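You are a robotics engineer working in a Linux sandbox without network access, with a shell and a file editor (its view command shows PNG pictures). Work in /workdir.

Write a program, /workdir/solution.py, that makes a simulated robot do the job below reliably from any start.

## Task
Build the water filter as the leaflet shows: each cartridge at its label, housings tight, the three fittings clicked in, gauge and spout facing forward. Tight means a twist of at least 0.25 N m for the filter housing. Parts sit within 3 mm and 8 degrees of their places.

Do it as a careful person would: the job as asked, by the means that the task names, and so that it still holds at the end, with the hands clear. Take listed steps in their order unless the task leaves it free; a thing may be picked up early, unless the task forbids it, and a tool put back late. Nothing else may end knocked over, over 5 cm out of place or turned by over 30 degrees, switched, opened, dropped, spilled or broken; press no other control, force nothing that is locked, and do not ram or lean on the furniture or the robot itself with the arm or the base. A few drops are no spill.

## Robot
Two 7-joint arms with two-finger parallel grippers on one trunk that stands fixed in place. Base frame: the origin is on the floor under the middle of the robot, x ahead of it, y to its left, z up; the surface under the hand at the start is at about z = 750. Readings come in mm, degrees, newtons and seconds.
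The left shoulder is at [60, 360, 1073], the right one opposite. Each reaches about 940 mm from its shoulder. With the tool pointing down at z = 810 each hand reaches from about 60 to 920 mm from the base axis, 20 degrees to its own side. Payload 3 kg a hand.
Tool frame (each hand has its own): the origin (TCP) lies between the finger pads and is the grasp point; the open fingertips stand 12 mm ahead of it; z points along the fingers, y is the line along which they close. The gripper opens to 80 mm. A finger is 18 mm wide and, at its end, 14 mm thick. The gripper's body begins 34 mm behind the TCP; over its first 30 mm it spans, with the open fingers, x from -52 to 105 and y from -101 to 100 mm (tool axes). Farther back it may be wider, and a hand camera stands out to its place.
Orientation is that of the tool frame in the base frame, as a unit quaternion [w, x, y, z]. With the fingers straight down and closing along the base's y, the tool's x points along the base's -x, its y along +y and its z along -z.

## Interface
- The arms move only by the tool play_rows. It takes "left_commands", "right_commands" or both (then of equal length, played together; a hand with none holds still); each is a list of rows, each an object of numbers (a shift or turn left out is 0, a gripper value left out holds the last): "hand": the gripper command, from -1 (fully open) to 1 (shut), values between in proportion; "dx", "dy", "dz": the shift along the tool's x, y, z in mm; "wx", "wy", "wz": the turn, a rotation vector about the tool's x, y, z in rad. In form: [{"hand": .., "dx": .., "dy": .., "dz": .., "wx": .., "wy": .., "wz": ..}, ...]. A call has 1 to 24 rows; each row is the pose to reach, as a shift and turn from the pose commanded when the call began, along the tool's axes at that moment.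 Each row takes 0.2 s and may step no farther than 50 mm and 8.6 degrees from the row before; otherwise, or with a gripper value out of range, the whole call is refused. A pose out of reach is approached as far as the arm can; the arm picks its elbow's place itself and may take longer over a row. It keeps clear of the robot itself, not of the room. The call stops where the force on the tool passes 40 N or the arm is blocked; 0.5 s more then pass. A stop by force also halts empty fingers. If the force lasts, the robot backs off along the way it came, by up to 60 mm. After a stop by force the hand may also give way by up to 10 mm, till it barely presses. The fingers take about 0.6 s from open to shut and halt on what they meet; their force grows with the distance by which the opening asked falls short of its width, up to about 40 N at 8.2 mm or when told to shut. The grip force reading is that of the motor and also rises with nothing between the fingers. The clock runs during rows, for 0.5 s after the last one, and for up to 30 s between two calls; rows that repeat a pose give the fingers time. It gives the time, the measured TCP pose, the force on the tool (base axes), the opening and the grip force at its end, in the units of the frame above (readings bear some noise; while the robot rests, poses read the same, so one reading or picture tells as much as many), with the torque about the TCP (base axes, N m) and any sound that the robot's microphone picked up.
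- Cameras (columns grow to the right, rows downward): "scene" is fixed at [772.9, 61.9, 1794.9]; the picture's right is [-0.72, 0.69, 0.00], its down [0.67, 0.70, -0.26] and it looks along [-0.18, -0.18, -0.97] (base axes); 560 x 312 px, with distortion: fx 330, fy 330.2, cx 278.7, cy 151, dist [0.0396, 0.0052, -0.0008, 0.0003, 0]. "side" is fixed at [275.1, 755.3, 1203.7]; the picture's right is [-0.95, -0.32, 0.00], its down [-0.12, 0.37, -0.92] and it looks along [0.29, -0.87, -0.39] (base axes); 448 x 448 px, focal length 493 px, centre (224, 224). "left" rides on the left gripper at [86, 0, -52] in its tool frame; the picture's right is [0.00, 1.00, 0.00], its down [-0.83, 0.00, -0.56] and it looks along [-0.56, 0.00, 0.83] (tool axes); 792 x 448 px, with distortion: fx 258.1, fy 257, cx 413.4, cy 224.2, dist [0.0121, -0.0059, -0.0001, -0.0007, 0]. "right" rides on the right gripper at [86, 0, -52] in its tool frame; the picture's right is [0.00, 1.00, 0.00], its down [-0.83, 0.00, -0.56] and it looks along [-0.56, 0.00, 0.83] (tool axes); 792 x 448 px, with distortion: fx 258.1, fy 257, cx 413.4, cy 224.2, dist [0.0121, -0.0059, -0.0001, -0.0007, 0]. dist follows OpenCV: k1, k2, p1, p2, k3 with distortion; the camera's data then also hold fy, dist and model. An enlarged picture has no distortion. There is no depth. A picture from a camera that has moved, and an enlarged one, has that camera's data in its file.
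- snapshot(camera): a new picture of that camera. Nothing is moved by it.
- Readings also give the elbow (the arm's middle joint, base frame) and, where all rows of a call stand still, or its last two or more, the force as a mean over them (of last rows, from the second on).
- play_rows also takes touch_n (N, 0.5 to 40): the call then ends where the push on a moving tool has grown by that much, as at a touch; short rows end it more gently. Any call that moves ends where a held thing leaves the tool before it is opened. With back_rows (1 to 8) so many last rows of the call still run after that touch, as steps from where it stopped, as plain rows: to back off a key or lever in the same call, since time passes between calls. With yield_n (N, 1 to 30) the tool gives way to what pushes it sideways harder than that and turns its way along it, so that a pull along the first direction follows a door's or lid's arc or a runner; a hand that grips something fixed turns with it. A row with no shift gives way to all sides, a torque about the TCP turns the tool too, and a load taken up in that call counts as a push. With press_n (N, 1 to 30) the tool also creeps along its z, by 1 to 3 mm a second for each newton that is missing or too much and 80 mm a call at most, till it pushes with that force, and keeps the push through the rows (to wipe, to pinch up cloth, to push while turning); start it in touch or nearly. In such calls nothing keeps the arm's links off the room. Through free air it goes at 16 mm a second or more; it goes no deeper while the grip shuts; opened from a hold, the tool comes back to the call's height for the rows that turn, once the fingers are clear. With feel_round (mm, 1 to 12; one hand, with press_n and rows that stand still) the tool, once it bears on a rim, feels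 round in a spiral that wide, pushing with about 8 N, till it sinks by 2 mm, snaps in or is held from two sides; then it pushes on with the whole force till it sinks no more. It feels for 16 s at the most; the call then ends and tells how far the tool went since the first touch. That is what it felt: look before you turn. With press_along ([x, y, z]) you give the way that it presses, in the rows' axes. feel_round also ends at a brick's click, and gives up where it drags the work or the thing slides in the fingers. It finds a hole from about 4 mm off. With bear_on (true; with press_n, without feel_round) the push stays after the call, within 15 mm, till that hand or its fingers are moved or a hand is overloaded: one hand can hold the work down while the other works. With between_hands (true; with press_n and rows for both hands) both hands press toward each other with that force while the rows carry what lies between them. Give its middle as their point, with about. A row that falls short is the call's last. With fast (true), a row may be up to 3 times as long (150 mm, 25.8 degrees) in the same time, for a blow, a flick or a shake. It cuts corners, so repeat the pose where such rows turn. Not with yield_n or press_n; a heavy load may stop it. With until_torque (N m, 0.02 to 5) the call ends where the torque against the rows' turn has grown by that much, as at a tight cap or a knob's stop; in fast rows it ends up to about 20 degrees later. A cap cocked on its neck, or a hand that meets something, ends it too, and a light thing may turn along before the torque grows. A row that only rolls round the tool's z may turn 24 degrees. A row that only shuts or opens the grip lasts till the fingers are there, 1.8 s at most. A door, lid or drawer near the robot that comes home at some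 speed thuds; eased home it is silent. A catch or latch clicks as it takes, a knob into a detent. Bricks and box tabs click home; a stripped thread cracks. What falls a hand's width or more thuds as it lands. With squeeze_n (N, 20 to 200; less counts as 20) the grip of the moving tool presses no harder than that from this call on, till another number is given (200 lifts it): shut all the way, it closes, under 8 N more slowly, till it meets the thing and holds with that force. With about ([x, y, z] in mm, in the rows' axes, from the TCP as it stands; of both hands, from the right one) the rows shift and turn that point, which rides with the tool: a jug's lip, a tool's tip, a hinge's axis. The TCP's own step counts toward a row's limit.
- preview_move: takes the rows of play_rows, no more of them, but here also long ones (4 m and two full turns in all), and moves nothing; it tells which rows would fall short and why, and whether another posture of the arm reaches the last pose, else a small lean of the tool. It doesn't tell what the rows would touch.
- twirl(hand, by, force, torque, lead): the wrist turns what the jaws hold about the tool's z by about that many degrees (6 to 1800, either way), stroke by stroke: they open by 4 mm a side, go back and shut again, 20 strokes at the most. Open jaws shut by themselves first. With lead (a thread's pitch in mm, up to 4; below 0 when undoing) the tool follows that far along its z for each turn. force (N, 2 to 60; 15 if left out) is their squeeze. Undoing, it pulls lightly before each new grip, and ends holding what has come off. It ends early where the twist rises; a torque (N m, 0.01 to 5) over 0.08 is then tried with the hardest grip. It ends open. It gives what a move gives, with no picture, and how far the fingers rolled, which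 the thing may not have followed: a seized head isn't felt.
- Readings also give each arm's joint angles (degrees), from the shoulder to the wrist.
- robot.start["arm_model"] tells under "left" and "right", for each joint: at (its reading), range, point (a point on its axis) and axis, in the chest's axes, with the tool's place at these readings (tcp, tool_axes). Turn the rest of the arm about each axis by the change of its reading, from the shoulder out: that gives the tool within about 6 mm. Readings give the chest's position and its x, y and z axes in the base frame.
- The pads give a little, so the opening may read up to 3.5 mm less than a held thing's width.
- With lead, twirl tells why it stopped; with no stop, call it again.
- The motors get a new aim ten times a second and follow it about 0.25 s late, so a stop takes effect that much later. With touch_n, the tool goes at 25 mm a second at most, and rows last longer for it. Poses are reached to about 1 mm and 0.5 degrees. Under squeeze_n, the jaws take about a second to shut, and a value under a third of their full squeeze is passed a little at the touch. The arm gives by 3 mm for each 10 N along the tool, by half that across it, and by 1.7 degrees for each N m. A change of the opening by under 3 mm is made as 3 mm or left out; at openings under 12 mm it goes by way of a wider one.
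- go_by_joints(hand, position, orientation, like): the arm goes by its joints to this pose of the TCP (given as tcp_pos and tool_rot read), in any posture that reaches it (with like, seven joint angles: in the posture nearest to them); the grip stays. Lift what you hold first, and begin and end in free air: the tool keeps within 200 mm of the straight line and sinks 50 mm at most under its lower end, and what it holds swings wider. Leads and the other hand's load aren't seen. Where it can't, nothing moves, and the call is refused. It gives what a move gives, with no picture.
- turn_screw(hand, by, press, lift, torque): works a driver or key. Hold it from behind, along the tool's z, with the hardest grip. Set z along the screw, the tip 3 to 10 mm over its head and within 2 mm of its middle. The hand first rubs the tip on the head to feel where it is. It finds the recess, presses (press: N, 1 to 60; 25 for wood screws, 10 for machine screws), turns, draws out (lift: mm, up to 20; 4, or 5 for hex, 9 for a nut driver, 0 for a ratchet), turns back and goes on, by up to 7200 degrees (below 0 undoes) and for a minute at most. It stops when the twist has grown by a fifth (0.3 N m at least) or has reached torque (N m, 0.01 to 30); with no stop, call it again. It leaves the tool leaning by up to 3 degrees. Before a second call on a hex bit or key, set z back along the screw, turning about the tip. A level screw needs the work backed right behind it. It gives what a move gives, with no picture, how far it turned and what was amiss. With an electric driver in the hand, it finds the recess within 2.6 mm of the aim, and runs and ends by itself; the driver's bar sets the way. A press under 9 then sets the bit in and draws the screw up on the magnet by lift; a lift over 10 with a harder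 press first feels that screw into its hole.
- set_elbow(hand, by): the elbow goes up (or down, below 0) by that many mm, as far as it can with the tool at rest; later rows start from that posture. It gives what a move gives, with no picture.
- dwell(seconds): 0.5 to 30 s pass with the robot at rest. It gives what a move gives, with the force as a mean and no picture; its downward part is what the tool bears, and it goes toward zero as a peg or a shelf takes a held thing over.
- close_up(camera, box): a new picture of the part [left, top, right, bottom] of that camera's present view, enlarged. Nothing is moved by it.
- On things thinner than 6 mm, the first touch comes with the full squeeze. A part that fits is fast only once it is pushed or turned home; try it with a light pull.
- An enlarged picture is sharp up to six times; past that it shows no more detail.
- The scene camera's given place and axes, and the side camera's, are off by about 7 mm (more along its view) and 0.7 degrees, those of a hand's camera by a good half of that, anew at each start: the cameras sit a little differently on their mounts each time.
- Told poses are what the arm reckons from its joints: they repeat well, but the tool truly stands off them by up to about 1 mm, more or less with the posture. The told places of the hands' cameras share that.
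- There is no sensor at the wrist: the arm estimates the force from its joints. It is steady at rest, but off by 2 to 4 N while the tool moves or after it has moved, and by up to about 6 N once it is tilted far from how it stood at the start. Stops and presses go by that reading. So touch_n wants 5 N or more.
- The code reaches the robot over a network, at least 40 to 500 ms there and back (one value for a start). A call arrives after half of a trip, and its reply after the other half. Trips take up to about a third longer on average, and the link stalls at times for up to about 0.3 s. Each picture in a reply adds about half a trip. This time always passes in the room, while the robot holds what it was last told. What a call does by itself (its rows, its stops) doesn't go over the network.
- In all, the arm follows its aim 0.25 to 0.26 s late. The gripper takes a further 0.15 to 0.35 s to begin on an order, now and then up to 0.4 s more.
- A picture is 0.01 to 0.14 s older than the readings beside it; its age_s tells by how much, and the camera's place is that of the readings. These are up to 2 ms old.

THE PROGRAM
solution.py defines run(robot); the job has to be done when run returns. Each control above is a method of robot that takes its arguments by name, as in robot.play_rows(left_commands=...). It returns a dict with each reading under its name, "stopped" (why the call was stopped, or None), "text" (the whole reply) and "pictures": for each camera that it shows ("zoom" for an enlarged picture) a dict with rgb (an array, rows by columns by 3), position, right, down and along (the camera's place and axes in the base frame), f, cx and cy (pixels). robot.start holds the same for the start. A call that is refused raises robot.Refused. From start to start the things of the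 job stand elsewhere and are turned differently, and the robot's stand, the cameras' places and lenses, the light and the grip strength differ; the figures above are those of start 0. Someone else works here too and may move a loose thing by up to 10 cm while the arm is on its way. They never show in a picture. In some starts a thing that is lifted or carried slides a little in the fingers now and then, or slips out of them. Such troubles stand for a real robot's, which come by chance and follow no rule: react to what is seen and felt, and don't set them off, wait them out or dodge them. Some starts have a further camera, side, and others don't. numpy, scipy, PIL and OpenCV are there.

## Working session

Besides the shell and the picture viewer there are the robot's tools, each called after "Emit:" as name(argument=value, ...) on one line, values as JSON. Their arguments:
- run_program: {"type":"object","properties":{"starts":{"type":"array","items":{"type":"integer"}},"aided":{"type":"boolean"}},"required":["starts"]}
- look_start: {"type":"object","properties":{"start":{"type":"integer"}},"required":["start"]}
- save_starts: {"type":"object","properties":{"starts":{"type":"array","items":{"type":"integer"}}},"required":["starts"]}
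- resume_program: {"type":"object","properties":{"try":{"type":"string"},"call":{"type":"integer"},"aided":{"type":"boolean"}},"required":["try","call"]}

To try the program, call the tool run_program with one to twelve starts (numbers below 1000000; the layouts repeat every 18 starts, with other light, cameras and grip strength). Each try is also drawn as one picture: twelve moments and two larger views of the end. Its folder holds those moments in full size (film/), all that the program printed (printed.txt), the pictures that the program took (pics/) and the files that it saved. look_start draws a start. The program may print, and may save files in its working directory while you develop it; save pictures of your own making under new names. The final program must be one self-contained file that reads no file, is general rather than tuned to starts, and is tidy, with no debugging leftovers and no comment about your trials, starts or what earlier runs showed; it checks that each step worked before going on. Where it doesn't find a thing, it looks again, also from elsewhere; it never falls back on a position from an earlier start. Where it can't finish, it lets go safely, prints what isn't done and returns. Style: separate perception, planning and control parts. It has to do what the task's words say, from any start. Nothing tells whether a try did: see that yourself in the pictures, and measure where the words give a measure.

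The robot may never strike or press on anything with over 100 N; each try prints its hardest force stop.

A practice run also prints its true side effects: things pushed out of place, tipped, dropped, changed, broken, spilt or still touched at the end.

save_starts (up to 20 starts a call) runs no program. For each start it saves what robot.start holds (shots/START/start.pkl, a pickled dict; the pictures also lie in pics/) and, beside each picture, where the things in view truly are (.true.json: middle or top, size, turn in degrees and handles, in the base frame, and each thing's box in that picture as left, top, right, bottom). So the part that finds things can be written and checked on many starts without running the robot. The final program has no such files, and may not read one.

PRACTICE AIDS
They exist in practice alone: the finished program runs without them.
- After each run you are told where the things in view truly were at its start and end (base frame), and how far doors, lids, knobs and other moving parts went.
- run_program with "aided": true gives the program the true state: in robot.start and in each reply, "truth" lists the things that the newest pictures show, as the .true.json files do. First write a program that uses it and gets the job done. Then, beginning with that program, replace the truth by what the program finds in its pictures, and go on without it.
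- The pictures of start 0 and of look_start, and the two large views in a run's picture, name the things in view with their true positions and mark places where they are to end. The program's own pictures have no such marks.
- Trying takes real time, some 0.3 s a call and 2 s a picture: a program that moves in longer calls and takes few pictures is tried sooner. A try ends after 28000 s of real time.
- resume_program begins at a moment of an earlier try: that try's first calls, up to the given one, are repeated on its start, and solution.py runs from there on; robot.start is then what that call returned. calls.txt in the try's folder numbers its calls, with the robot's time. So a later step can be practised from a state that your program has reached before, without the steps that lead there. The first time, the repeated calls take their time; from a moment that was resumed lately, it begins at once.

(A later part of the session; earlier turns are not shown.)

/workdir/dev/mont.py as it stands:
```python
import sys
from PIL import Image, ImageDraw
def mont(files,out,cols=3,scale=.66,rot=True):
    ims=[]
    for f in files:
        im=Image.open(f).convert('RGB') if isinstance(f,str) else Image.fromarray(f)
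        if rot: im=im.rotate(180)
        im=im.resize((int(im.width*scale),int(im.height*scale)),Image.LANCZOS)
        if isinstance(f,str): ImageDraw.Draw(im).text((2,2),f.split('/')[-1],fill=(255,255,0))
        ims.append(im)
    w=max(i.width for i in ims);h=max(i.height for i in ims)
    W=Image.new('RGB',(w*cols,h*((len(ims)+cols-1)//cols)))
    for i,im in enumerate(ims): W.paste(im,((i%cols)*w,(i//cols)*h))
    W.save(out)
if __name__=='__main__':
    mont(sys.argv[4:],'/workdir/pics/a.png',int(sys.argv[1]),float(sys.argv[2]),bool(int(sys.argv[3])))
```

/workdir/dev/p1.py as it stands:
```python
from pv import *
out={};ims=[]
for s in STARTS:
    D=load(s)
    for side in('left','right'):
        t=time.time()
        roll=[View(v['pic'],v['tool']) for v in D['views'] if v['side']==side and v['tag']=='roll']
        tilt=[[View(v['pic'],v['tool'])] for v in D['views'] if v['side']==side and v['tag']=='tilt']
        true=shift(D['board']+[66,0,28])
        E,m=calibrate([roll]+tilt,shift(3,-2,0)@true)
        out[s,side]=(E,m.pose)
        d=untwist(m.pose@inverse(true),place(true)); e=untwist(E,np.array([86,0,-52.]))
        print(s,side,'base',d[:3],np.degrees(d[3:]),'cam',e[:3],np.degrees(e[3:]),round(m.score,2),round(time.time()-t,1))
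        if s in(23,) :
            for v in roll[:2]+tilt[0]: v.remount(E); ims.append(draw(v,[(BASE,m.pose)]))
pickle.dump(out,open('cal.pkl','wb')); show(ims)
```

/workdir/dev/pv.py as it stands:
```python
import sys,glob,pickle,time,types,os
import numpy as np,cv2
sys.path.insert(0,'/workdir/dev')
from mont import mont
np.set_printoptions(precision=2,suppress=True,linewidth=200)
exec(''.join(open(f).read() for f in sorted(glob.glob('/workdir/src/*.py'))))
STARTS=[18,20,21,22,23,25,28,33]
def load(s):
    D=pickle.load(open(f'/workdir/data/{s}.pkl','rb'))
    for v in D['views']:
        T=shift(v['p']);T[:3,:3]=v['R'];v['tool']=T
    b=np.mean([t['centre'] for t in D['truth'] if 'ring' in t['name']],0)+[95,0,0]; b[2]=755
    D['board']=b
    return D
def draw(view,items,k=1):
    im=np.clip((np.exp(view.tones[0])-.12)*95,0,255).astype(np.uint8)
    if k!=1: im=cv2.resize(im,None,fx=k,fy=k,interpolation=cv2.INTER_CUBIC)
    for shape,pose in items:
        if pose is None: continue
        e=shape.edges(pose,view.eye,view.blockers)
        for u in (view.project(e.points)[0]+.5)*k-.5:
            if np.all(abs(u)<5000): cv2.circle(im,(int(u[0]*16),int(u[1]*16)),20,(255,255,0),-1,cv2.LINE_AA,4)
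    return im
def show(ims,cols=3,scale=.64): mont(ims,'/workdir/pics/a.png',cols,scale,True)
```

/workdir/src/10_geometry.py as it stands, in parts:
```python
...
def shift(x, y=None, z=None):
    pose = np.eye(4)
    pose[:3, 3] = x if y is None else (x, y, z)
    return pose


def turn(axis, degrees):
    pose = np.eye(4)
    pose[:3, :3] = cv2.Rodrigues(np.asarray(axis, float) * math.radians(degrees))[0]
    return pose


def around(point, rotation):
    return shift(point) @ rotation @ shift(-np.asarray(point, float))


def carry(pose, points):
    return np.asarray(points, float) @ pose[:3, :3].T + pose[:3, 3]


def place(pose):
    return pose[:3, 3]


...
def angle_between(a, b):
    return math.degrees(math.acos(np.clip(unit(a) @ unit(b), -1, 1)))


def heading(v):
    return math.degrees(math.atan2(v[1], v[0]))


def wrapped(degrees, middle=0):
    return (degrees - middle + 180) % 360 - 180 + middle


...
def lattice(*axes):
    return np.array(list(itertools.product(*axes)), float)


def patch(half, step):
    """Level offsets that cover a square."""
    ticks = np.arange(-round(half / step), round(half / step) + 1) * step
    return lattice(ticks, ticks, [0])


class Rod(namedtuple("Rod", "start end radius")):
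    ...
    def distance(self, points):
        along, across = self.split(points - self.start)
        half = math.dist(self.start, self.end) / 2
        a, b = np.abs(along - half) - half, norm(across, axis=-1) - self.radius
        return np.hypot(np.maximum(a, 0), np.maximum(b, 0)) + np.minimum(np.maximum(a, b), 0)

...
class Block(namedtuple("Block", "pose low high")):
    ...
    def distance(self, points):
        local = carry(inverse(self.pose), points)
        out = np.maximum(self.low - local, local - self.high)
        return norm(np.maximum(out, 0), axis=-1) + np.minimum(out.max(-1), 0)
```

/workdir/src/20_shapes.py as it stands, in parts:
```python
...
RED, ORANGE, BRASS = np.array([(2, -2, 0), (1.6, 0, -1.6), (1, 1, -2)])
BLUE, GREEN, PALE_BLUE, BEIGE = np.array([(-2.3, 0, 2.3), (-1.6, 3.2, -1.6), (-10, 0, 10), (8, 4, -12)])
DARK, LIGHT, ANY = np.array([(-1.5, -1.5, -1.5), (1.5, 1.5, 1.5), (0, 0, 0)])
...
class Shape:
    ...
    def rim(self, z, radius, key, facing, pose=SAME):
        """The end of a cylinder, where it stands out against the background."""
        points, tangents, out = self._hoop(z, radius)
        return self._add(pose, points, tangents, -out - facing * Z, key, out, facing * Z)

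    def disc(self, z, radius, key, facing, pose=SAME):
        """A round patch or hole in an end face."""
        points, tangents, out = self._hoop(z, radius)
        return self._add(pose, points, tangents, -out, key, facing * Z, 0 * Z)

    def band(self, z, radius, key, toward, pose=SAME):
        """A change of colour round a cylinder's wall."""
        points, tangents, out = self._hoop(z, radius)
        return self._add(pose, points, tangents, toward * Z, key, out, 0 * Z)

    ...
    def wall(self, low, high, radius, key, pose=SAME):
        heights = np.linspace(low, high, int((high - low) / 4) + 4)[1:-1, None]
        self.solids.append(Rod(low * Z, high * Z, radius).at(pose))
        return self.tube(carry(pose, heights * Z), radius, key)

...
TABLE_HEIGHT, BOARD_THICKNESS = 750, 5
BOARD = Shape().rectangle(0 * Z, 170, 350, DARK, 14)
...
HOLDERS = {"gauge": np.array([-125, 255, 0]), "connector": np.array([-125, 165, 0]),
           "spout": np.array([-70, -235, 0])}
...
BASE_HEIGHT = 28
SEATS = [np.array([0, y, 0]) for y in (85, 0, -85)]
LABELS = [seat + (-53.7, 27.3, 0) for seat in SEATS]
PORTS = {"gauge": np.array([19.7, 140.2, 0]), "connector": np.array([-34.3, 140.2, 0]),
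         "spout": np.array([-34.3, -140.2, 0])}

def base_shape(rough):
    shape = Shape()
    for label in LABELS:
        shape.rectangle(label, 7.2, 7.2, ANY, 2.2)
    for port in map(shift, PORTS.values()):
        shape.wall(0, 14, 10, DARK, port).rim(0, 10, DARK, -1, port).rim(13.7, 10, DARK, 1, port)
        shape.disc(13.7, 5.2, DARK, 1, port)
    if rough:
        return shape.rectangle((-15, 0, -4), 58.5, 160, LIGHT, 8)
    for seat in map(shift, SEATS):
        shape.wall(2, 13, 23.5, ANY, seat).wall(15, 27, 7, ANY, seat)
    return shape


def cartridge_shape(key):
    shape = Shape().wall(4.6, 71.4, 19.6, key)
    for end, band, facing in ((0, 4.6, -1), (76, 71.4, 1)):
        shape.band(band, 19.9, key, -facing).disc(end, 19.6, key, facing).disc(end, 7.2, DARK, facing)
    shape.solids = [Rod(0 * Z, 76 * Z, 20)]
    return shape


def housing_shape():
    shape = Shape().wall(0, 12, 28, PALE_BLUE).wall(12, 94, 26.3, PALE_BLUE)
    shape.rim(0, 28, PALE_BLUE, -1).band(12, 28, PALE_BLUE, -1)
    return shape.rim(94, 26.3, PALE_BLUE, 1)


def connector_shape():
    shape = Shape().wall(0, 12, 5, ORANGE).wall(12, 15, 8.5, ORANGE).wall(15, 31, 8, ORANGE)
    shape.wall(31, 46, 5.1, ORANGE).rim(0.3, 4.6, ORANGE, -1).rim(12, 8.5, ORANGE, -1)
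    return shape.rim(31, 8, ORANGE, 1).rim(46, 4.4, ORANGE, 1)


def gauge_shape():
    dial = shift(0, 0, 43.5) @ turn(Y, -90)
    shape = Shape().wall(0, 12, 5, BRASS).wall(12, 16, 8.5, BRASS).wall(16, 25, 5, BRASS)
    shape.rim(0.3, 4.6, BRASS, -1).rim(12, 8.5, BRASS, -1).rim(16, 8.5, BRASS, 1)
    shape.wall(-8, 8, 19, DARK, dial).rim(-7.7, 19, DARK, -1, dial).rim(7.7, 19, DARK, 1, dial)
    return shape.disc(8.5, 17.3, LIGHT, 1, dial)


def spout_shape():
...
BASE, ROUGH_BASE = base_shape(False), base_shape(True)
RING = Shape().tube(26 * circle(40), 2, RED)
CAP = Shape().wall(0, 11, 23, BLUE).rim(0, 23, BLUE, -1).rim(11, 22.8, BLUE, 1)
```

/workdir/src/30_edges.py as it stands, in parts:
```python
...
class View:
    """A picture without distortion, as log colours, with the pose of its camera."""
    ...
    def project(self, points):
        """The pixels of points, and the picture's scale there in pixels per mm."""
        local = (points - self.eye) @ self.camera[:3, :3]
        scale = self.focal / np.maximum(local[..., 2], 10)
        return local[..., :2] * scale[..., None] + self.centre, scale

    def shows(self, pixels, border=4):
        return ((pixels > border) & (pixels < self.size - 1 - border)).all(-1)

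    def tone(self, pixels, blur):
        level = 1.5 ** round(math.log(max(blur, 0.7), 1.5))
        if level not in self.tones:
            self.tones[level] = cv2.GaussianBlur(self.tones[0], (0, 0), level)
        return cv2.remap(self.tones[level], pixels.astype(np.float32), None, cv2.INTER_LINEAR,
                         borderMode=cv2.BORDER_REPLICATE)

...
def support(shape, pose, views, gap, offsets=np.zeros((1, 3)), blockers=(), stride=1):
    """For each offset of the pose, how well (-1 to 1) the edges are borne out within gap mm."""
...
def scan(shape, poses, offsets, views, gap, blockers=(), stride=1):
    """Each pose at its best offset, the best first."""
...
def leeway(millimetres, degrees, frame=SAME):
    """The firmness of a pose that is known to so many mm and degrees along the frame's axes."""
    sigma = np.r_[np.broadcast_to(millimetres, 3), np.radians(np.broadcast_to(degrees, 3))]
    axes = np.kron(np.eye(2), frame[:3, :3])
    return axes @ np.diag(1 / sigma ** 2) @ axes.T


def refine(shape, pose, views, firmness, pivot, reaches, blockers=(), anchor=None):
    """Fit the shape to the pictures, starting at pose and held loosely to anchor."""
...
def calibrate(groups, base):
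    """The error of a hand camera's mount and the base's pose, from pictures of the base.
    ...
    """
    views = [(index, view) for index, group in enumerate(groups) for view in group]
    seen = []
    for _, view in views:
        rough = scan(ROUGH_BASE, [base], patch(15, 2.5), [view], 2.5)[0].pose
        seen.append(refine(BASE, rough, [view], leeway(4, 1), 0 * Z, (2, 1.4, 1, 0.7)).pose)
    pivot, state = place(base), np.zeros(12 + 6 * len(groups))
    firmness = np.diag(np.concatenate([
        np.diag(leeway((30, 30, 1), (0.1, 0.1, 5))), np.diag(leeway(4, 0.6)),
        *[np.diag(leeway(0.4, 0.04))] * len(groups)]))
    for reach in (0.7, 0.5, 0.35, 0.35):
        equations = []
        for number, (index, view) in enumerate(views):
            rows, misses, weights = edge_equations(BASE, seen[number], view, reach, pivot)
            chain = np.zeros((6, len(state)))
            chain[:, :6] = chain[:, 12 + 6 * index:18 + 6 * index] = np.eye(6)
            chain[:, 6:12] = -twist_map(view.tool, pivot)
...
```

```bash
cd /workdir && python - <<'E'
s=open('src/20_shapes.py').read()
s=s.replace("(-53.7, 27.3, 0)","(-53.8, 27.3, 0.3)").replace("[19.7, 140.2, 0]","[19.9, 140.2, 0]").replace("[-34.3, 140.2, 0]","[-34.1, 140.2, 0]").replace("[-34.3, -140.2, 0]","[-34.1, -140.2, 0]")
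s=s.replace("""        shape.wall(0, 14, 10, DARK, port).rim(0, 10, DARK, -1, port).rim(13.7, 10, DARK, 1, port)
        shape.disc(13.7, 5.2, DARK, 1, port)""","""        shape.wall(0, 14, 9.8, DARK, port).rim(0.3, 9.9, DARK, -1, port)
        shape.rim(13.5, 10, DARK, 1, port).disc(13.4, 5, DARK, 1, port)""")
open('src/20_shapes.py','w').write(s)
E
cat > src/22_kinds.py <<'E'

@dataclass(eq=False)
class Kind:
    """A sort of part.  Its z runs from the end that goes in first to the other end."""
    name: str
    shape: Shape
    key: np.ndarray  # its telltale colour,
    spot: np.ndarray  # and a point that has this colour
    middle: np.ndarray
    size: float
    rests: list  # poses in which it lies still on a surface at z = 0
    count: int = 1
    round: bool = True  # whether a turn about its z makes no difference


def lying(height, roll=0, dip=0):
    return shift(0, 0, height) @ turn(Y, 90 + dip) @ turn(Z, roll)


def cartridge(name, key):
    return Kind(name, cartridge_shape(key), key, 45 * Z, 38 * Z, 76, [SAME, lying(20)])


RINGS = Kind("ring", RING, RED, 0 * Z, 0 * Z, 56, [shift(0, 0, 10), shift(0, 0, 2)], count=3)
SEDIMENT, CARBON, MINERAL = cartridge("sediment", BEIGE), cartridge("carbon", DARK), cartridge("mineral", GREEN)
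CAPS = Kind("cap", CAP, BLUE, 8 * Z, 6 * Z, 46, [SAME], count=3)
HOUSINGS = Kind("housing", housing_shape(), PALE_BLUE, 47 * Z, 47.5 * Z, 95, [SAME, lying(28, dip=0.6)], count=3)
GAUGE = Kind("gauge", gauge_shape(), BRASS, 14 * Z, 31 * Z, 62,
             [shift(0, 0, 1), lying(8.6, 0, 0.6), lying(8.6, 180, 0.6)], round=False)
CONNECTOR = Kind("connector", connector_shape(), ORANGE, 23 * Z, 23 * Z, 46, [shift(0, 0, 1), lying(9, dip=2)])
SPOUT = Kind("spout", spout_shape(), LIGHT, np.array([-28, 0, 114]), np.array([-27, 0, 59]), 118,
             [shift(0, 0, 1), lying(7.5, 90, 1), lying(7.5, -90, 1)], round=False)
CARTRIDGES = [SEDIMENT, CARBON, MINERAL]
KINDS = [RINGS, CAPS, CONNECTOR, MINERAL, HOUSINGS, GAUGE, CARBON, SEDIMENT, SPOUT]


@dataclass(eq=False)
class Part:
    kind: Kind
    pose: np.ndarray
    score: float = 1.0

    @property
    def middle(self):
        return carry(self.pose, self.kind.middle)

    @property
    def upright(self):
        return self.pose[2, 2] > 0.85

    @property
    def solids(self):
        return [solid.at(self.pose) for solid in self.kind.shape.solids]

E
cat > src/32_find.py <<'E'

def find_board(views):
    poses = [shift(700, 0, TABLE_HEIGHT + BOARD_THICKNESS) @ turn(Z, yaw) for yaw in range(-30, 31, 3)]
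    rough = scan(BOARD, poses, patch(270, 9), views, 7, stride=2)[0].pose
    pose = refine(BOARD, rough, views, leeway((20, 20, 1), (0.1, 0.1, 3)), 0 * Z, (6, 4, 3, 2)).pose
    return Match(pose, support(BOARD, pose, views, 5)[0])


def find_base(views, board):
    poses = [board @ shift(40, 0, BASE_HEIGHT) @ turn(Z, yaw) for yaw in range(-45, 46, 3)]
    rough = scan(ROUGH_BASE, poses, patch(140, 5), views, 4, stride=3)[0].pose
    pose = refine(ROUGH_BASE, rough, views, leeway((10, 10, 1), (0.1, 0.1, 3)), 0 * Z, (3, 2, 1.5)).pose
    return Match(pose, support(ROUGH_BASE, pose, views, 2.5)[0])


def read_labels(views, base):
    """The cartridge that each seat's label asks for."""
    tones = []
    for label in LABELS:
        spots = [view.project(carry(base, label + patch(3, 3)))[0] for view in views]
        tones.append(np.median([view.tone(spot[None], 1)[0].mean(0)
                                for view, spot in zip(views, spots) if view.shows(spot).all()], 0))
    green = max(range(3), key=lambda seat: tones[seat] @ GREEN)
    black = max({0, 1, 2} - {green}, key=lambda seat: tones[seat] @ DARK)
    return [MINERAL if seat == green else CARBON if seat == black else SEDIMENT for seat in range(3)]


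@dataclass
class Bench:
    """Where the board and the base lie."""
    board: np.ndarray
    base: np.ndarray

    def surface(self, point):
        """The height of the top that lies under a point."""
        x, y, _ = carry(inverse(self.base), point)
        if abs(x + 15) < 58 and abs(y) < 160:
            return self.base[2, 3]
        x, y, _ = carry(inverse(self.board), point)
        return self.board[2, 3] - (0 if abs(x) < 170 and abs(y) < 350 else BOARD_THICKNESS)

    def resting(self, kind, rest, point, yaw):
        """The pose of a part in this rest, with its middle over the point."""
        over = point - carry(turn(Z, yaw) @ rest, kind.middle)
        return shift(over[0], over[1], self.surface(point)) @ turn(Z, yaw) @ rest

    def levelled(self, kind, pose):
        """The resting pose that comes nearest to a pose."""
        options = []
        for rest in kind.rests:
            axis = 2 if abs(rest[2, 2]) < 0.5 else 0
            yaw = heading(pose[:3, axis]) - heading(rest[:3, axis])
            options.append(self.resting(kind, rest, carry(pose, kind.middle), yaw))
        return min(options, key=lambda other: apart(kind, pose, other))


def apart(kind, a, b):
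    """How far two poses of a part differ, in mm."""
    marks = kind.middle + kind.size / 2 * np.array([Z, -Z] if kind.round else [Z, -Z, X])
    return norm(carry(a, marks) - carry(b, marks), axis=1).max()


def colour_peaks(kind, views, board, height, count):
    """The places at this height that have the part's colour in the pictures, the best first."""
    xs, ys = np.arange(-200, 331, 4), np.arange(-460, 431, 4)
    points = carry(board, lattice(xs, ys, [height])).reshape(len(xs), len(ys), 3)
    total, weight = np.zeros((2, len(xs), len(ys)))
    for view in views:
        pixels, scale = view.project(points)
        shown = view.shows(pixels) * scale
        colour = (view.tone(pixels, 1.5) @ kind.key).astype(np.float32)
        if kind is RINGS:
            hoop = (np.abs(norm(patch(32, 4), axis=1) - 26) < 3).reshape(17, 17)
            colour = cv2.filter2D(colour, -1, hoop / hoop.sum())
        total += shown * np.tanh(0.6 * (colour - cv2.GaussianBlur(colour, (0, 0), 14)))
        weight += shown
    merit = cv2.GaussianBlur(total / (weight + 0.2), (0, 0), 3 if kind.size > 70 else 1)
    peaks = []
    while len(peaks) < count and merit.max() > 0.08:
        best = points[np.unravel_index(merit.argmax(), merit.shape)]
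        merit[norm(points - best, axis=-1) < 30] = 0
        peaks.append(best)
    return peaks


def guesses(kind, rest, spot, bench, views, blockers):
    """The likeliest poses of a part in one rest with its coloured spot near this one."""
    step = 10 if kind.size > 70 else 15
    yaws = [0] if kind.round and rest[2, 2] > 0.5 else range(0, 180 if kind in CARTRIDGES else 360, step)
    poses = [bench.resting(kind, rest, spot + carry(turn(Z, yaw) @ rest, kind.middle)
                           - carry(turn(Z, yaw) @ rest, kind.spot), yaw) for yaw in yaws]
    offsets, gap = (patch(20, 4), 3.5) if kind.size > 70 else (patch(9, 3), 2.2)
    nearest = sorted(views, key=lambda view: norm(view.eye - spot))[:3]
    return scan(kind.shape, poses, offsets, nearest, gap, blockers, stride=2)[:2]


def overlap(a, b):
    """Whether two parts would fill the same room."""
    if not (a.solids and b.solids):
        return a.kind is b.kind and norm(a.middle - b.middle) < 30
    cores = np.vstack([np.linspace(rod.start, rod.end, 7)[1:-1] for rod in a.solids])
    radii = np.repeat([rod.radius for rod in a.solids], 5)
    return any((rod.distance(cores) < np.minimum(0.5 * radii, 5)).any() for rod in b.solids)


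def find_parts(kind, views, bench, known):
    """All likely parts of a kind that are not among the known ones, the best first."""
    blockers = [solid for part in known if part.kind is not HOUSINGS for solid in part.solids]
    rough = []
    for rest in kind.rests:
        height = carry(rest, kind.spot)[2]
        spots = colour_peaks(kind, views, bench.board, height, 3 * kind.count + 4)
        if kind is SPOUT and rest[2, 2] > 0.5:
            spots = [carry(bench.board, HOLDERS["spout"] + kind.spot)]
        for spot in spots:
            rough += guesses(kind, rest, spot, bench, views, blockers)
    found = []
    for guess in sorted(rough, key=lambda match: -match.score)[:5 * kind.count + 3]:
        close = sorted(views, key=lambda view: norm(view.eye - place(guess.pose)))[:3]
        pose = refine(kind.shape, guess.pose, close, leeway((8, 8, 1), (2, 2, 10)), kind.middle,
                      (3, 2, 1.5, 1), blockers).pose
        found.append(Part(kind, pose, support(kind.shape, pose, close, 1.5, blockers=blockers)[0]))
    parts = []
    for part in sorted(found, key=lambda part: -part.score):
        if not any(overlap(part, other) or overlap(other, part) for other in known + parts):
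            parts.append(part)
    return parts

E
cat >> dev/pv.py <<'E'
def truth_of(D,kind):
    return [t for t in D['truth'] if {'cap':'end cap'}.get(kind.name,kind.name) in t['name']]
def cmp(D,part,off=0):
    t=min(truth_of(D,part.kind),key=lambda t:norm(part.middle-t['centre']))
    return t,part.middle-off-t['centre']
E
cat > dev/p3.py <<'E'
from pv import *
cal=pickle.load(open('cal.pkl','rb')); ims=[]; out={}
for s in STARTS:
    D=load(s); t=time.time()
    sv=[]
    for side in('left','right'):
        p,q=D['start_tool'][side]; T=shift(p); T[:3,:3]=Rotation.from_quat([*q[1:],q[0]]).as_matrix()
        sv.append(View(D['start'][side],T))
    b=find_board(sv); B=find_base(sv,b.pose)
    print(s,'board',place(b.pose)-D['board'],round(heading(b.pose[:3,0]),1),round(b.score,2),'base',place(B.pose)-D['board']-[66,0,28],round(heading(B.pose[:3,0]),1),round(B.score,2),round(time.time()-t,1))
    views=[View(v['pic'],v['tool'],cal[s,v['side']][0]) for v in D['views'] if v['tag']=='survey']
    bench=Bench(shift(D['board']),cal[s,'left'][1]); known=[]; t=time.time()
    for k in KINDS:
        ps=find_parts(k,views,bench,known); known+=ps[:k.count]
        print('  ',k.name[:4],*[f"{p.score:.2f}/{norm(cmp(D,p)[1]):.0f}mm/{angle_between(p.pose[:3,2],Z)-cmp(D,p)[0]['tilt']:.0f}" for p in ps[:k.count]],'|',*[f'{p.score:.2f}' for p in ps[k.count:k.count+1]],end=';')
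    print(' t',round(time.time()-t,1),[k.name[0] for k in read_labels(views,bench.base)])
    out[s]=[(p.kind.name,p.pose) for p in known]
pickle.dump(out,open('survey.pkl','wb'))
E
cd dev && python p1.py >/dev/null && python p3.py
```

```text
18 board [-0.19 -4.25  1.62] -0.1 0.67 base [ 2.01 -2.75 -1.57] 0.0 0.6 4.5
   ring 0.66/2mm/1 0.65/3mm/1 0.63/3mm/3 | 0.12;   cap 0.80/2mm/3 0.79/2mm/2 0.78/2mm/3 | 0.12;   conn 0.69/3mm/-2 | 0.37;   mine 0.68/1mm/2 |;   hous 0.66/6mm/3 0.60/2mm/3 0.59/3mm/2 |;   gaug 0.47/2mm/1 | 0.18;   carb 0.80/1mm/1 | 0.24;   sedi 0.50/2mm/1 | 0.22;   spou 0.67/271mm/89 | 0.63; t 12.4 ['s', 'c', 'm']
20 board [ 3.3  -0.85 -0.62] 0.1 0.68 base [ 4.77  0.07 -4.8 ] 0.1 0.73 4.5
   ring 0.63/3mm/2 0.63/2mm/1 0.62/3mm/3 | 0.12;   cap 0.81/3mm/2 0.81/3mm/3 0.80/2mm/2 | 0.12;   conn 0.61/3mm/-3 | 0.37;   mine 0.66/1mm/2 |;   hous 0.66/4mm/-0 0.63/1mm/1 0.62/1mm/0 |;   gaug 0.45/1mm/8 | 0.29;   carb 0.70/1mm/2 | 0.30;   sedi 0.46/2mm/0 | 0.34;   spou 0.64/388mm/87 | 0.63; t 12.1 ['s', 'c', 'm']
21 board [12.33 -1.48 -4.08] 0.7 0.7 base [ 0.3  -1.84 -4.58] 0.3 0.71 4.3
   ring 0.70/2mm/1 0.69/4mm/0 0.67/2mm/3 | 0.10;   cap 0.85/2mm/4 0.84/2mm/2 0.82/2mm/2 | 0.10;   conn 0.70/2mm/1 | 0.31;   mine 0.73/1mm/2 |;   hous 0.69/2mm/3 0.63/3mm/3 0.47/2mm/1 |;   gaug 0.55/1mm/6 | 0.31;   carb 0.84/1mm/1 | 0.31;   sedi 0.55/2mm/1 | 0.27;   spou 0.70/13mm/2 | 0.67; t 12.5 ['s', 'c', 'm']
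22 board [4.38 5.59 3.53] 0.1 0.53 base [-4.6   6.8   0.56] 0.4 0.56 4.4
   ring 0.72/2mm/0 0.71/1mm/1 0.71/3mm/1 | 0.13;   cap 0.83/2mm/2 0.82/2mm/1 0.80/2mm/2 | 0.10;   conn 0.72/2mm/0 | 0.39;   mine 0.73/2mm/1 |;   hous 0.56/3mm/2 0.53/1mm/3 0.43/2mm/0 |;   gaug 0.56/3mm/-0 |;   carb 0.79/2mm/1 | 0.27;   sedi 0.47/2mm/1 | 0.32;   spou 0.67/1mm/0 | 0.63; t 12.4 ['s', 'c', 'm']
23 board [ 0.48  0.79 -0.  ] 0.2 0.62 base [0.98 0.29 0.85] 0.1 0.63 4.3
   ring 0.71/2mm/1 0.70/2mm/2 0.69/3mm/2 | 0.13;   cap 0.82/2mm/4 0.81/2mm/3 0.81/2mm/3 | 0.12;   conn 0.72/2mm/2 | 0.40;   mine 0.71/1mm/2 |;   hous 0.69/2mm/4 0.58/3mm/2 0.33/10mm/5 |;   gaug 0.64/2mm/-4 | 0.28;   carb 0.77/1mm/2 | 0.31;   sedi 0.51/1mm/1 | 0.22;   spou 0.60/357mm/90 | 0.53; t 13.6 ['s', 'c', 'm']
25 board [-0.62  2.06  0.69] 0.3 0.74 base [-0.    1.01  1.26] 0.4 0.68 4.6
   ring 0.63/2mm/1 0.61/2mm/1 0.60/1mm/3 | 0.11;   cap 0.78/3mm/5 0.75/1mm/1 0.66/1mm/2 | 0.10;   conn 0.65/2mm/-1 | 0.36;   mine 0.67/1mm/2 |;   hous 0.67/2mm/3 0.65/1mm/1 0.63/3mm/4 |;   gaug 0.55/3mm/-3 | 0.13;   carb 0.74/2mm/1 | 0.05;   sedi 0.48/3mm/1 | 0.28;   spou 0.68/264mm/88 | 0.53; t 13.0 ['s', 'c', 'm']
28 board [-5.14 -0.48  1.15] -0.0 0.73 base [-4.96 -2.56  2.47] 0.4 0.66 4.5
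   ring 0.67/1mm/2 0.66/2mm/1 0.58/2mm/1 | 0.12;   cap 0.84/3mm/4 0.76/2mm/2 0.63/1mm/2 | 0.12;   conn 0.70/3mm/-1 | 0.39;   mine 0.69/2mm/2 |;   hous 0.60/4mm/3 0.54/4mm/2 0.50/3mm/1 |;   gaug 0.62/3mm/2 |;   carb 0.73/1mm/1 | 0.28;   sedi 0.52/1mm/1 | 0.42;   spou 0.65/179mm/94 |; t 13.0 ['s', 'c', 'm']
33 board [1.92 2.25 0.47] 0.1 0.63 base [ 4.62 -0.87 -2.43] 0.1 0.75 5.1
   ring 0.71/3mm/2 0.71/3mm/0 0.47/2mm/1 | 0.12;   cap 0.85/3mm/1 0.84/3mm/2 0.83/3mm/2 | 0.12;   conn 0.62/8mm/-4 | 0.38;   mine 0.72/2mm/1 |;   hous 0.63/2mm/-5 0.61/6mm/1 0.61/7mm/2 |;   gaug 0.52/4mm/-2 |;   carb 0.83/3mm/1 | 0.13;   sedi 0.53/793mm/83 | 0.51;   spou 0.67/336mm/90 | 0.58; t 13.8 ['s', 'c', 'm']
```

```bash
cd /workdir/dev && cat > p4.py <<'E'
from pv import *
cal=pickle.load(open('cal.pkl','rb')); S=pickle.load(open('survey.pkl','rb')); K={k.name:k for k in KINDS}; ims=[]
for s in(23,33,18):
    D=load(s)
    views=[View(v['pic'],v['tool'],cal[s,v['side']][0]) for v in D['views'] if v['tag']=='survey']
    for v in(views[0],views[3],views[4]):
        im=draw(v,[(K[n].shape,p) for n,p in S[s] if n in('housing','sediment')],2.5)
        c=(v.project(D['board']+[80,-280,30])[0]*2.5).astype(int); x=max(0,c[0]-250);y=max(0,c[1]-170)
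        ims.append(np.ascontiguousarray(im[y:y+340,x:x+500]))
print([p[:3,3]-load(33)['board'] for n,p in S[33] if n=='sediment'])
show(ims,3,1)
E
python p4.py
```

```text
[array([-260.79, -411.97,   16.39])]
```

View /workdir/pics/a.png

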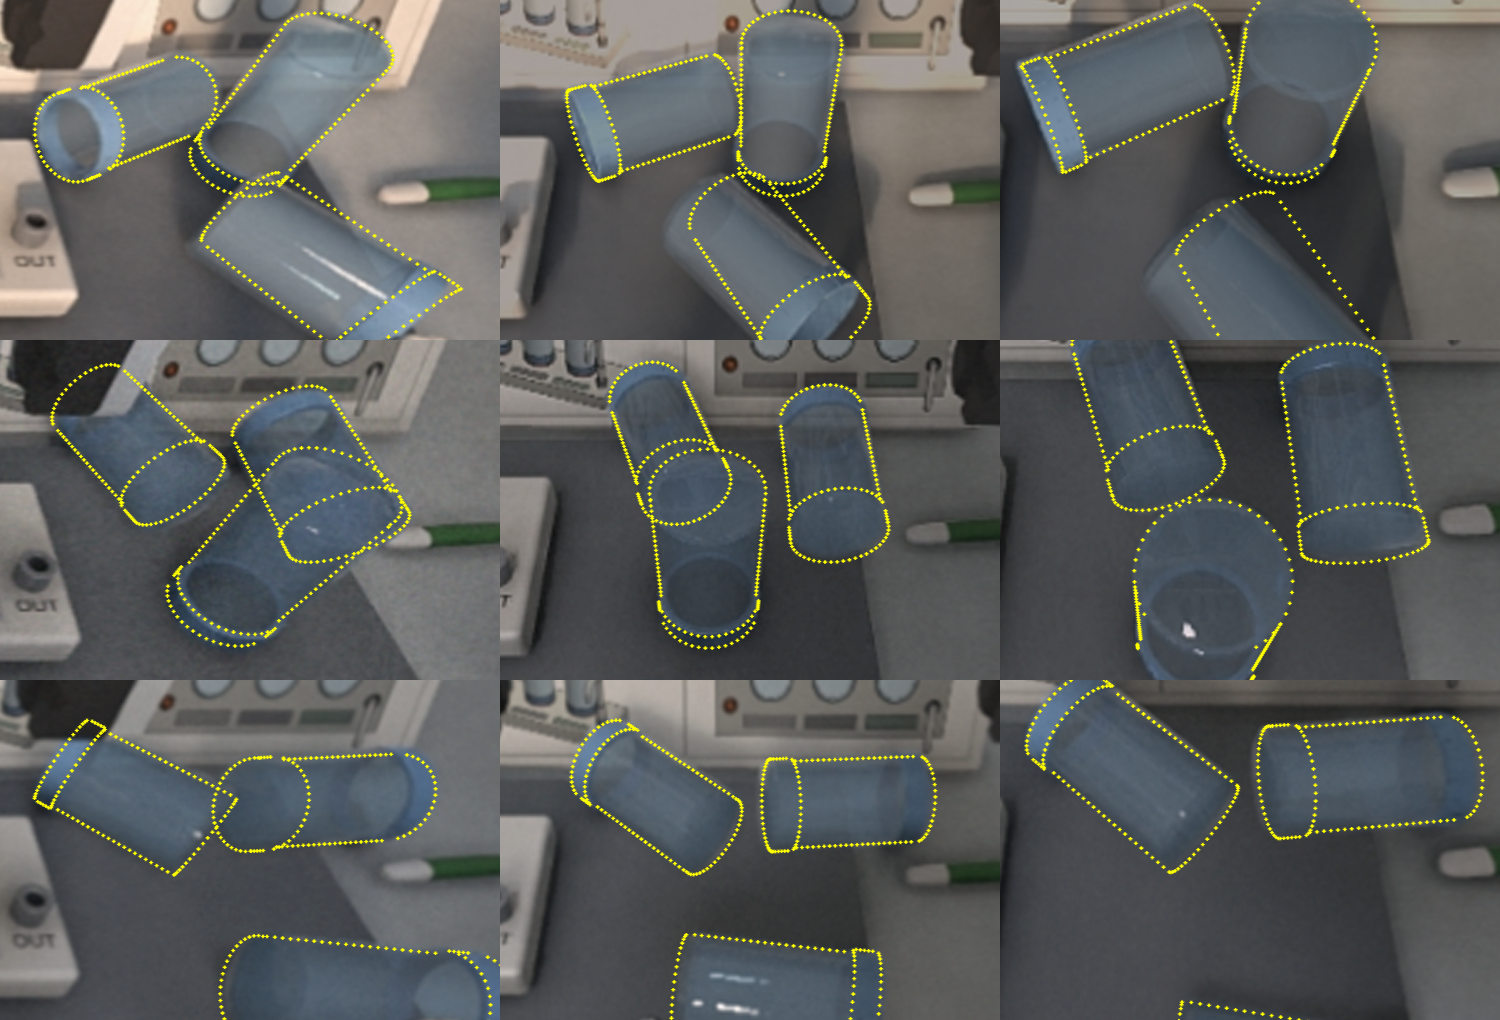

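```bash
cd /workdir && python - <<'E'
s=open('src/20_shapes.py').read()
s=s.replace(".band(12, 28, PALE_BLUE, -1)",".band(12, 28, 0.7 * (PALE_BLUE + LIGHT), -1)")
open('src/20_shapes.py','w').write(s)
s=open('src/32_find.py').read()
s=s.replace('''    found = []
    for guess in sorted(rough, key=lambda match: -match.score)[:5 * kind.count + 3]:
        close = sorted(views, key=lambda view: norm(view.eye - place(guess.pose)))[:3]
        pose = refine(kind.shape, guess.pose, close, leeway((8, 8, 1), (2, 2, 10)), kind.middle,
                      (3, 2, 1.5, 1), blockers).pose
        found.append(Part(kind, pose, support(kind.shape, pose, close, 1.5, blockers=blockers)[0]))
''','''    starts = []
    for guess in sorted(rough, key=lambda match: -match.score):
        if len(starts) < 5 * kind.count + 3 and all(apart(kind, guess.pose, other) > 7 for other in starts):
            starts += lookalikes(kind, guess.pose)
    found = []
    for start in starts:
        close = sorted(views, key=lambda view: norm(view.eye - place(start)))[:3]
        pose = refine(kind.shape, start, close, leeway((8, 8, 1), (1, 1, 10)), kind.middle,
                      (4, 3, 2, 1.5, 1), blockers).pose
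        found.append(Part(kind, pose, support(kind.shape, pose, close, 1.5, blockers=blockers)[0]))
''')
s=s.replace('''def overlap(a, b):''','''def lookalikes(kind, pose):
    """The pose, and the one that has nearly the same outline."""
    if kind is HOUSINGS and abs(pose[2, 2]) < 0.5:
        return [pose, around(carry(pose, kind.middle), turn(Z, 180)) @ pose]
    return [pose, pose @ turn(Z, 180)] if kind is GAUGE else [pose]


def overlap(a, b):''')
s=s.replace("xs, ys = np.arange(-200, 331, 4), np.arange(-460, 431, 4)","xs, ys = np.arange(-190, 331, 4), np.arange(-440, 401, 4)")
s=s.replace("    peaks = []\n","    merit[np.ix_(xs > 190, ys < -20)] = 0  # the leaflet pictures the same parts\n    peaks = []\n")
s+='''
def look_closely(part, views, bench, blockers):
    """The pose of a part that lies within some mm of where it is believed to be."""
    kind, options = part.kind, []
    rested = bench.levelled(kind, part.pose)
    yaws = [0] if kind.round and part.upright else (-12, -6, 0, 6, 12)
    for pose in lookalikes(kind, rested):
        poses = [around(carry(pose, kind.middle), turn(Z, yaw)) @ pose for yaw in yaws]
        rough = scan(kind.shape, poses, patch(10, 2), views, 1.6, blockers)[0].pose
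        options.append(refine(kind.shape, rough, views, leeway((5, 5, 0.15), (0.3, 0.3, 8)), kind.middle,
                              (1.5, 1, 0.7, 0.5), blockers))
    best = max(options, key=lambda match: match.score)
    for start in (best.pose, scan(kind.shape, [part.pose], patch(10, 2), views, 1.6, blockers)[0].pose):
        askew = refine(kind.shape, start, views, leeway((5, 5, 1), 6), kind.middle,
                       (3, 2, 1.5, 1, 0.7, 0.5), blockers)
        if askew.score > best.score + 0.05:
            best = askew
    return Part(kind, *best)

'''
open('src/32_find.py','w').write(s)
E
cat > dev/p5.py <<'E'
from pv import *
cal=pickle.load(open('cal.pkl','rb')); S=pickle.load(open('survey.pkl','rb')); K={k.name:k for k in KINDS}; res={}; ims={}; out=[]
for s in STARTS:
    D=load(s); known=[Part(K[n],p) for n,p in S[s]]
    for v in D['views']:
        k=[k for k in KINDS if {'cap':'end cap'}.get(k.name,k.name) in v['tag']]
        if not k: continue
        k=k[0]; E,B=cal[s,v['side']]; V=View(v['pic'],v['tool'],E); bench=Bench(shift(D['board']),B)
        p=min([p for p in known if p.kind is k],key=lambda p:norm(p.middle-v['target']))
        if k is SPOUT: p=Part(k,shift(D['board']+HOLDERS['spout']+[1,1,1]))
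        bl=[r for q in known if q.kind not in(HOUSINGS,SPOUT) and norm(q.middle-p.middle)>1 for r in q.solids]
        q=look_closely(p,[V],bench,bl); t,e=cmp(D,q,place(B)-D['board']-[66,0,28])
        tilt=angle_between(q.pose[:3,2],Z)
        ax=''
        if t['tilt']>45 and k.round: ax=f" ax{wrapped(heading(q.pose[:3,2])-t['yaw']):.0f}"
        res.setdefault(k.name,[]).append(f"{s}:{q.score:.2f}({e[0]:.1f},{e[1]:.1f},{e[2]:.1f}) {tilt-t['tilt']:.0f}°{ax}")
        ims.setdefault(k.name,[]).append((q.score,draw(V,[(k.shape,q.pose)]))); out.append((s,k.name,v,q.pose))
for k,r in res.items(): print(k,*r,sep=' | ')
pickle.dump(out,open('close.pkl','wb'))
show([im for k in sys.argv[1:] for _,im in sorted(ims[k],key=lambda a:a[0])[:4]],4,.48)
E
cd dev && sed -i 's/for k in KINDS:/for k in KINDS[:-1]:/' p3.py && python p3.py | grep -o "hous[^;]*\|sedi.*\|gaug[^;]*" | paste - - - && python p5.py housing spout sediment gauge
```

```text
hous 0.65/6mm/3 0.62/2mm/1 0.61/3mm/2 |	gaug 0.49/2mm/1 |	sedi 0.49/2mm/-1 | 0.16; t 9.6 ['s', 'c', 'm']
hous 0.66/4mm/-0 0.63/1mm/1 0.54/1mm/1 |	gaug 0.43/3mm/2 |	sedi 0.44/2mm/-3 | 0.24; t 9.8 ['s', 'c', 'm']
hous 0.70/2mm/3 0.60/3mm/2 0.40/2mm/1 |	gaug 0.57/2mm/3 | 0.30	sedi 0.55/2mm/1 | 0.13; t 9.9 ['s', 'c', 'm']
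hous 0.51/1mm/3 0.47/3mm/1 0.34/2mm/0 |	gaug 0.56/3mm/0 |	sedi 0.45/1mm/-2 | 0.21; t 10.5 ['s', 'c', 'm']
hous 0.72/1mm/3 0.46/1mm/1 0.31/12mm/3 |	gaug 0.65/1mm/-2 |	sedi 0.51/1mm/0 | 0.22; t 9.4 ['s', 'c', 'm']
hous 0.67/2mm/3 0.55/1mm/1 0.54/3mm/3 |	gaug 0.52/3mm/-2 |	sedi 0.48/3mm/1 | 0.19; t 9.2 ['s', 'c', 'm']
hous 0.51/3mm/1 0.51/3mm/1 0.49/5mm/4 |	gaug 0.63/3mm/1 |	sedi 0.50/2mm/-1 | 0.33; t 9.8 ['s', 'c', 'm']
hous 0.63/2mm/-4 0.60/7mm/2 0.57/7mm/1 |	gaug 0.52/3mm/-2 | 0.30	sedi 0.55/3mm/-2 | 0.35; t 9.3 ['s', 'c', 'm']Traceback (most recent call last):
  File "/workdir/dev/p5.py", line 9, in <module>
    p=min([p for p in known if p.kind is k],key=lambda p:norm(p.middle-v['target']))
ValueError: min() iterable argument is empty
```

```bash
cd /workdir/dev && python - <<'E'
s=open('p5.py').read()
s=s.replace("        p=min([p for p in known if p.kind is k],key","        p=min([p for p in known if p.kind is k]+[Part(k,SAME)],key")
open('p5.py','w').write(s)
E
python p5.py housing spout sediment gauge
```

```text
ring | 18:0.87(-0.8,-0.5,1.0) 1° | 18:0.91(-0.3,1.0,1.3) 1° | 20:0.88(-0.7,0.2,1.3) 1° | 20:0.86(-0.5,0.9,1.1) 1° | 21:0.92(-1.6,-0.1,4.0) 0° | 21:0.92(-1.2,0.3,3.7) 0° | 22:0.92(-1.7,-0.4,3.9) 0° | 22:0.92(-1.6,0.0,3.9) 0° | 23:0.91(-0.5,-0.0,1.5) 1° | 23:0.90(-1.2,0.2,3.7) 0° | 25:0.90(-1.6,-0.4,4.1) 0° | 25:0.91(-1.0,0.2,3.4) 0° | 28:0.92(-1.4,-0.6,4.2) 1° | 28:0.90(-1.1,-0.5,3.9) 0° | 33:0.88(-0.7,0.4,1.0) 1° | 33:0.89(-0.3,0.7,1.0) 1°
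sediment | 18:0.73(-3.1,0.6,2.3) 2° | 20:0.64(-1.0,-0.2,2.2) -0° | 21:0.79(-2.5,1.4,4.5) 1° | 22:0.71(-4.4,-1.3,2.7) 3° | 23:0.69(-0.7,-0.6,1.3) 0° | 25:0.69(-1.7,-1.1,1.0) 1° | 28:0.69(-3.1,1.4,2.7) 3° | 33:0.66(-1.3,0.2,3.0) -1°
carbon | 18:0.89(-0.9,-0.5,0.9) 0° | 20:0.81(-1.0,-0.1,1.2) 0° | 21:0.89(-1.1,-0.1,1.3) 0° | 22:0.83(-2.1,-0.4,3.9) 0° | 23:0.80(-1.2,0.2,1.4) 0° | 25:0.85(-0.2,-0.7,1.1) 0° | 28:0.83(-0.4,-0.8,1.3) 0° | 33:0.90(-1.0,0.3,0.9) 0°
mineral | 18:0.84(-0.8,-0.7,0.9) 0° | 20:0.87(-0.9,-0.3,1.2) 0° | 21:0.86(-0.6,-0.2,1.3) 0° | 22:0.85(-0.3,-0.9,0.6) 1° | 23:0.87(-1.1,0.2,1.4) 0° | 25:0.82(-0.4,-0.5,1.1) 0° | 28:0.85(-0.6,-0.0,1.2) 1° | 33:0.85(-1.0,0.2,0.9) 0°
cap | 18:0.92(-0.5,-0.0,0.8) 0° | 18:0.91(-0.2,-0.2,0.8) 0° | 20:0.93(-0.9,-0.7,1.1) 0° | 20:0.93(-0.4,-0.4,1.2) 0° | 21:0.92(-0.6,-0.3,1.2) 0° | 21:0.93(-0.8,-0.1,1.2) 0° | 22:0.91(-0.3,-0.5,0.6) 0° | 22:0.86(-0.4,-0.8,0.6) 0° | 23:0.94(-0.6,0.0,1.3) 0° | 23:0.94(-0.5,0.1,1.3) 0° | 25:0.92(-0.3,-0.8,1.0) 0° | 25:0.91(-0.3,-0.3,1.0) 0° | 28:0.91(-0.4,-1.0,1.2) 0° | 28:0.92(-0.2,-0.7,1.2) 0° | 33:0.94(-0.4,0.2,0.8) 0° | 33:0.92(-0.3,0.2,0.8) 0°
connector | 18:0.89(-0.6,-1.0,0.8) 0° ax-80 | 20:0.68(-1.7,0.6,4.1) 6° ax95 | 21:0.84(-0.3,-0.3,1.1) 0° ax-80 | 22:0.87(-0.1,-0.8,0.6) 0° ax80 | 23:0.85(-0.2,0.4,1.4) 0° ax80 | 25:0.85(-1.1,-1.3,1.0) 0° ax-79 | 28:0.80(-0.1,-1.4,1.2) -0° ax81
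gauge | 18:0.72(0.4,-0.2,0.8) 0° | 20:0.62(-0.6,-0.3,0.8) 0° | 21:0.63(-0.2,-0.4,0.8) 0° | 22:0.57(-0.1,-0.7,0.6) -0° | 23:0.68(-0.7,0.6,1.3) -1° | 25:0.69(0.7,-1.7,1.0) -0° | 28:0.77(0.2,-1.0,1.2) -1° | 33:0.65(-0.5,-0.2,-0.3) 3°
housing | 18:0.55(-1.2,0.6,0.7) 1° ax-0 | 18:0.61(-2.9,1.7,5.1) -1° ax-174 | 18:0.58(0.7,0.5,0.6) 1° ax-2 | 20:0.60(-3.6,0.2,5.0) 2° | 20:0.58(5.3,3.0,0.1) 1° ax-179 | 20:0.52(-2.5,0.8,0.1) 1° ax-0 | 21:0.52(-2.4,0.2,4.4) 1° | 21:0.52(1.1,0.9,0.4) 4° ax4 | 21:0.70(-1.6,0.5,6.9) 0° ax-0 | 22:0.58(2.1,-2.1,5.7) 11° | 22:0.45(-2.6,0.7,3.4) 2° ax1 | 22:0.42(-0.5,2.3,0.6) 1° | 23:0.67(-2.3,1.0,1.6) 6° ax1 | 23:0.43(-1.9,-0.5,1.1) 1° | 23:0.57(1.4,-0.6,0.2) 2° ax-2 | 25:0.61(-3.4,0.2,4.9) 2° | 25:0.54(-2.8,-0.8,5.2) 2° | 25:0.54(-3.8,0.7,4.3) 6° ax1 | 28:0.59(-3.1,-0.2,5.2) 2° | 28:0.60(-3.4,-0.5,5.9) 2° | 28:0.53(-3.3,-0.7,0.4) 1° ax-1 | 33:0.56(4.2,3.2,0.1) 1° ax-179 | 33:0.59(-2.1,1.2,0.0) 1° ax-1 | 33:0.48(-2.6,0.3,1.3) 1°
spout | 18:0.77(-1.0,0.3,1.0) -1° | 20:0.73(-1.3,0.7,0.8) -1° | 21:0.65(-0.7,0.9,0.2) -0° | 22:0.75(-0.8,1.3,0.1) -0° | 23:0.72(-0.7,0.3,0.5) -1° | 25:0.76(0.8,0.7,0.5) -1° | 28:0.77(-1.2,0.3,1.0) -1° | 33:0.80(-1.3,0.3,0.6) -1°
```

View /workdir/pics/a.png

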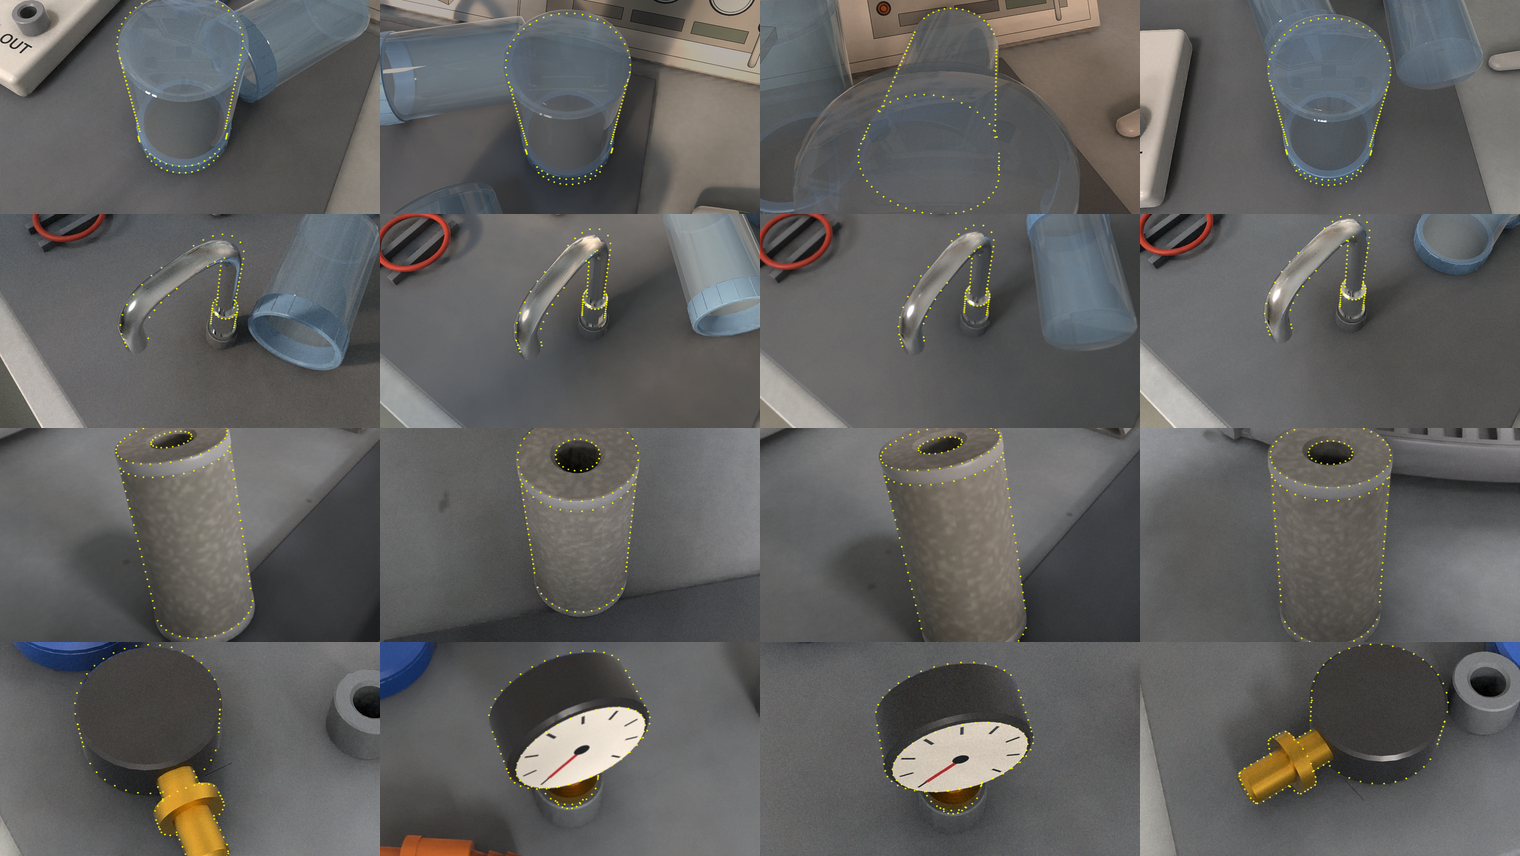

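```bash
cd /workdir/dev && sed 's/leeway((30, 30, 1)/leeway((30, 30, 10)/' ../src/30_edges.py > /tmp/e.py && python - <<'E'
from pv import *
exec(open('/tmp/e.py').read())
zs=[]
for s in STARTS:
    D=load(s)
    for side in('left','right'):
        roll=[View(v['pic'],v['tool']) for v in D['views'] if v['side']==side and v['tag']=='roll']
        tilt=[[View(v['pic'],v['tool'])] for v in D['views'] if v['side']==side and v['tag']=='tilt']
        E,m=calibrate([roll]+tilt,shift(D['board']+[66,0,27])); zs.append(m.pose[2,3])
print(np.array(zs),np.mean(zs),np.std(zs))
E
```

```text
[781.77 780.96 780.96 781.38 781.02 782.58 782.25 783.61 783.97 781.84 781.36 781.91 781.06 780.99 781.73 781.61] 781.8135371411956 0.881031526203153
```

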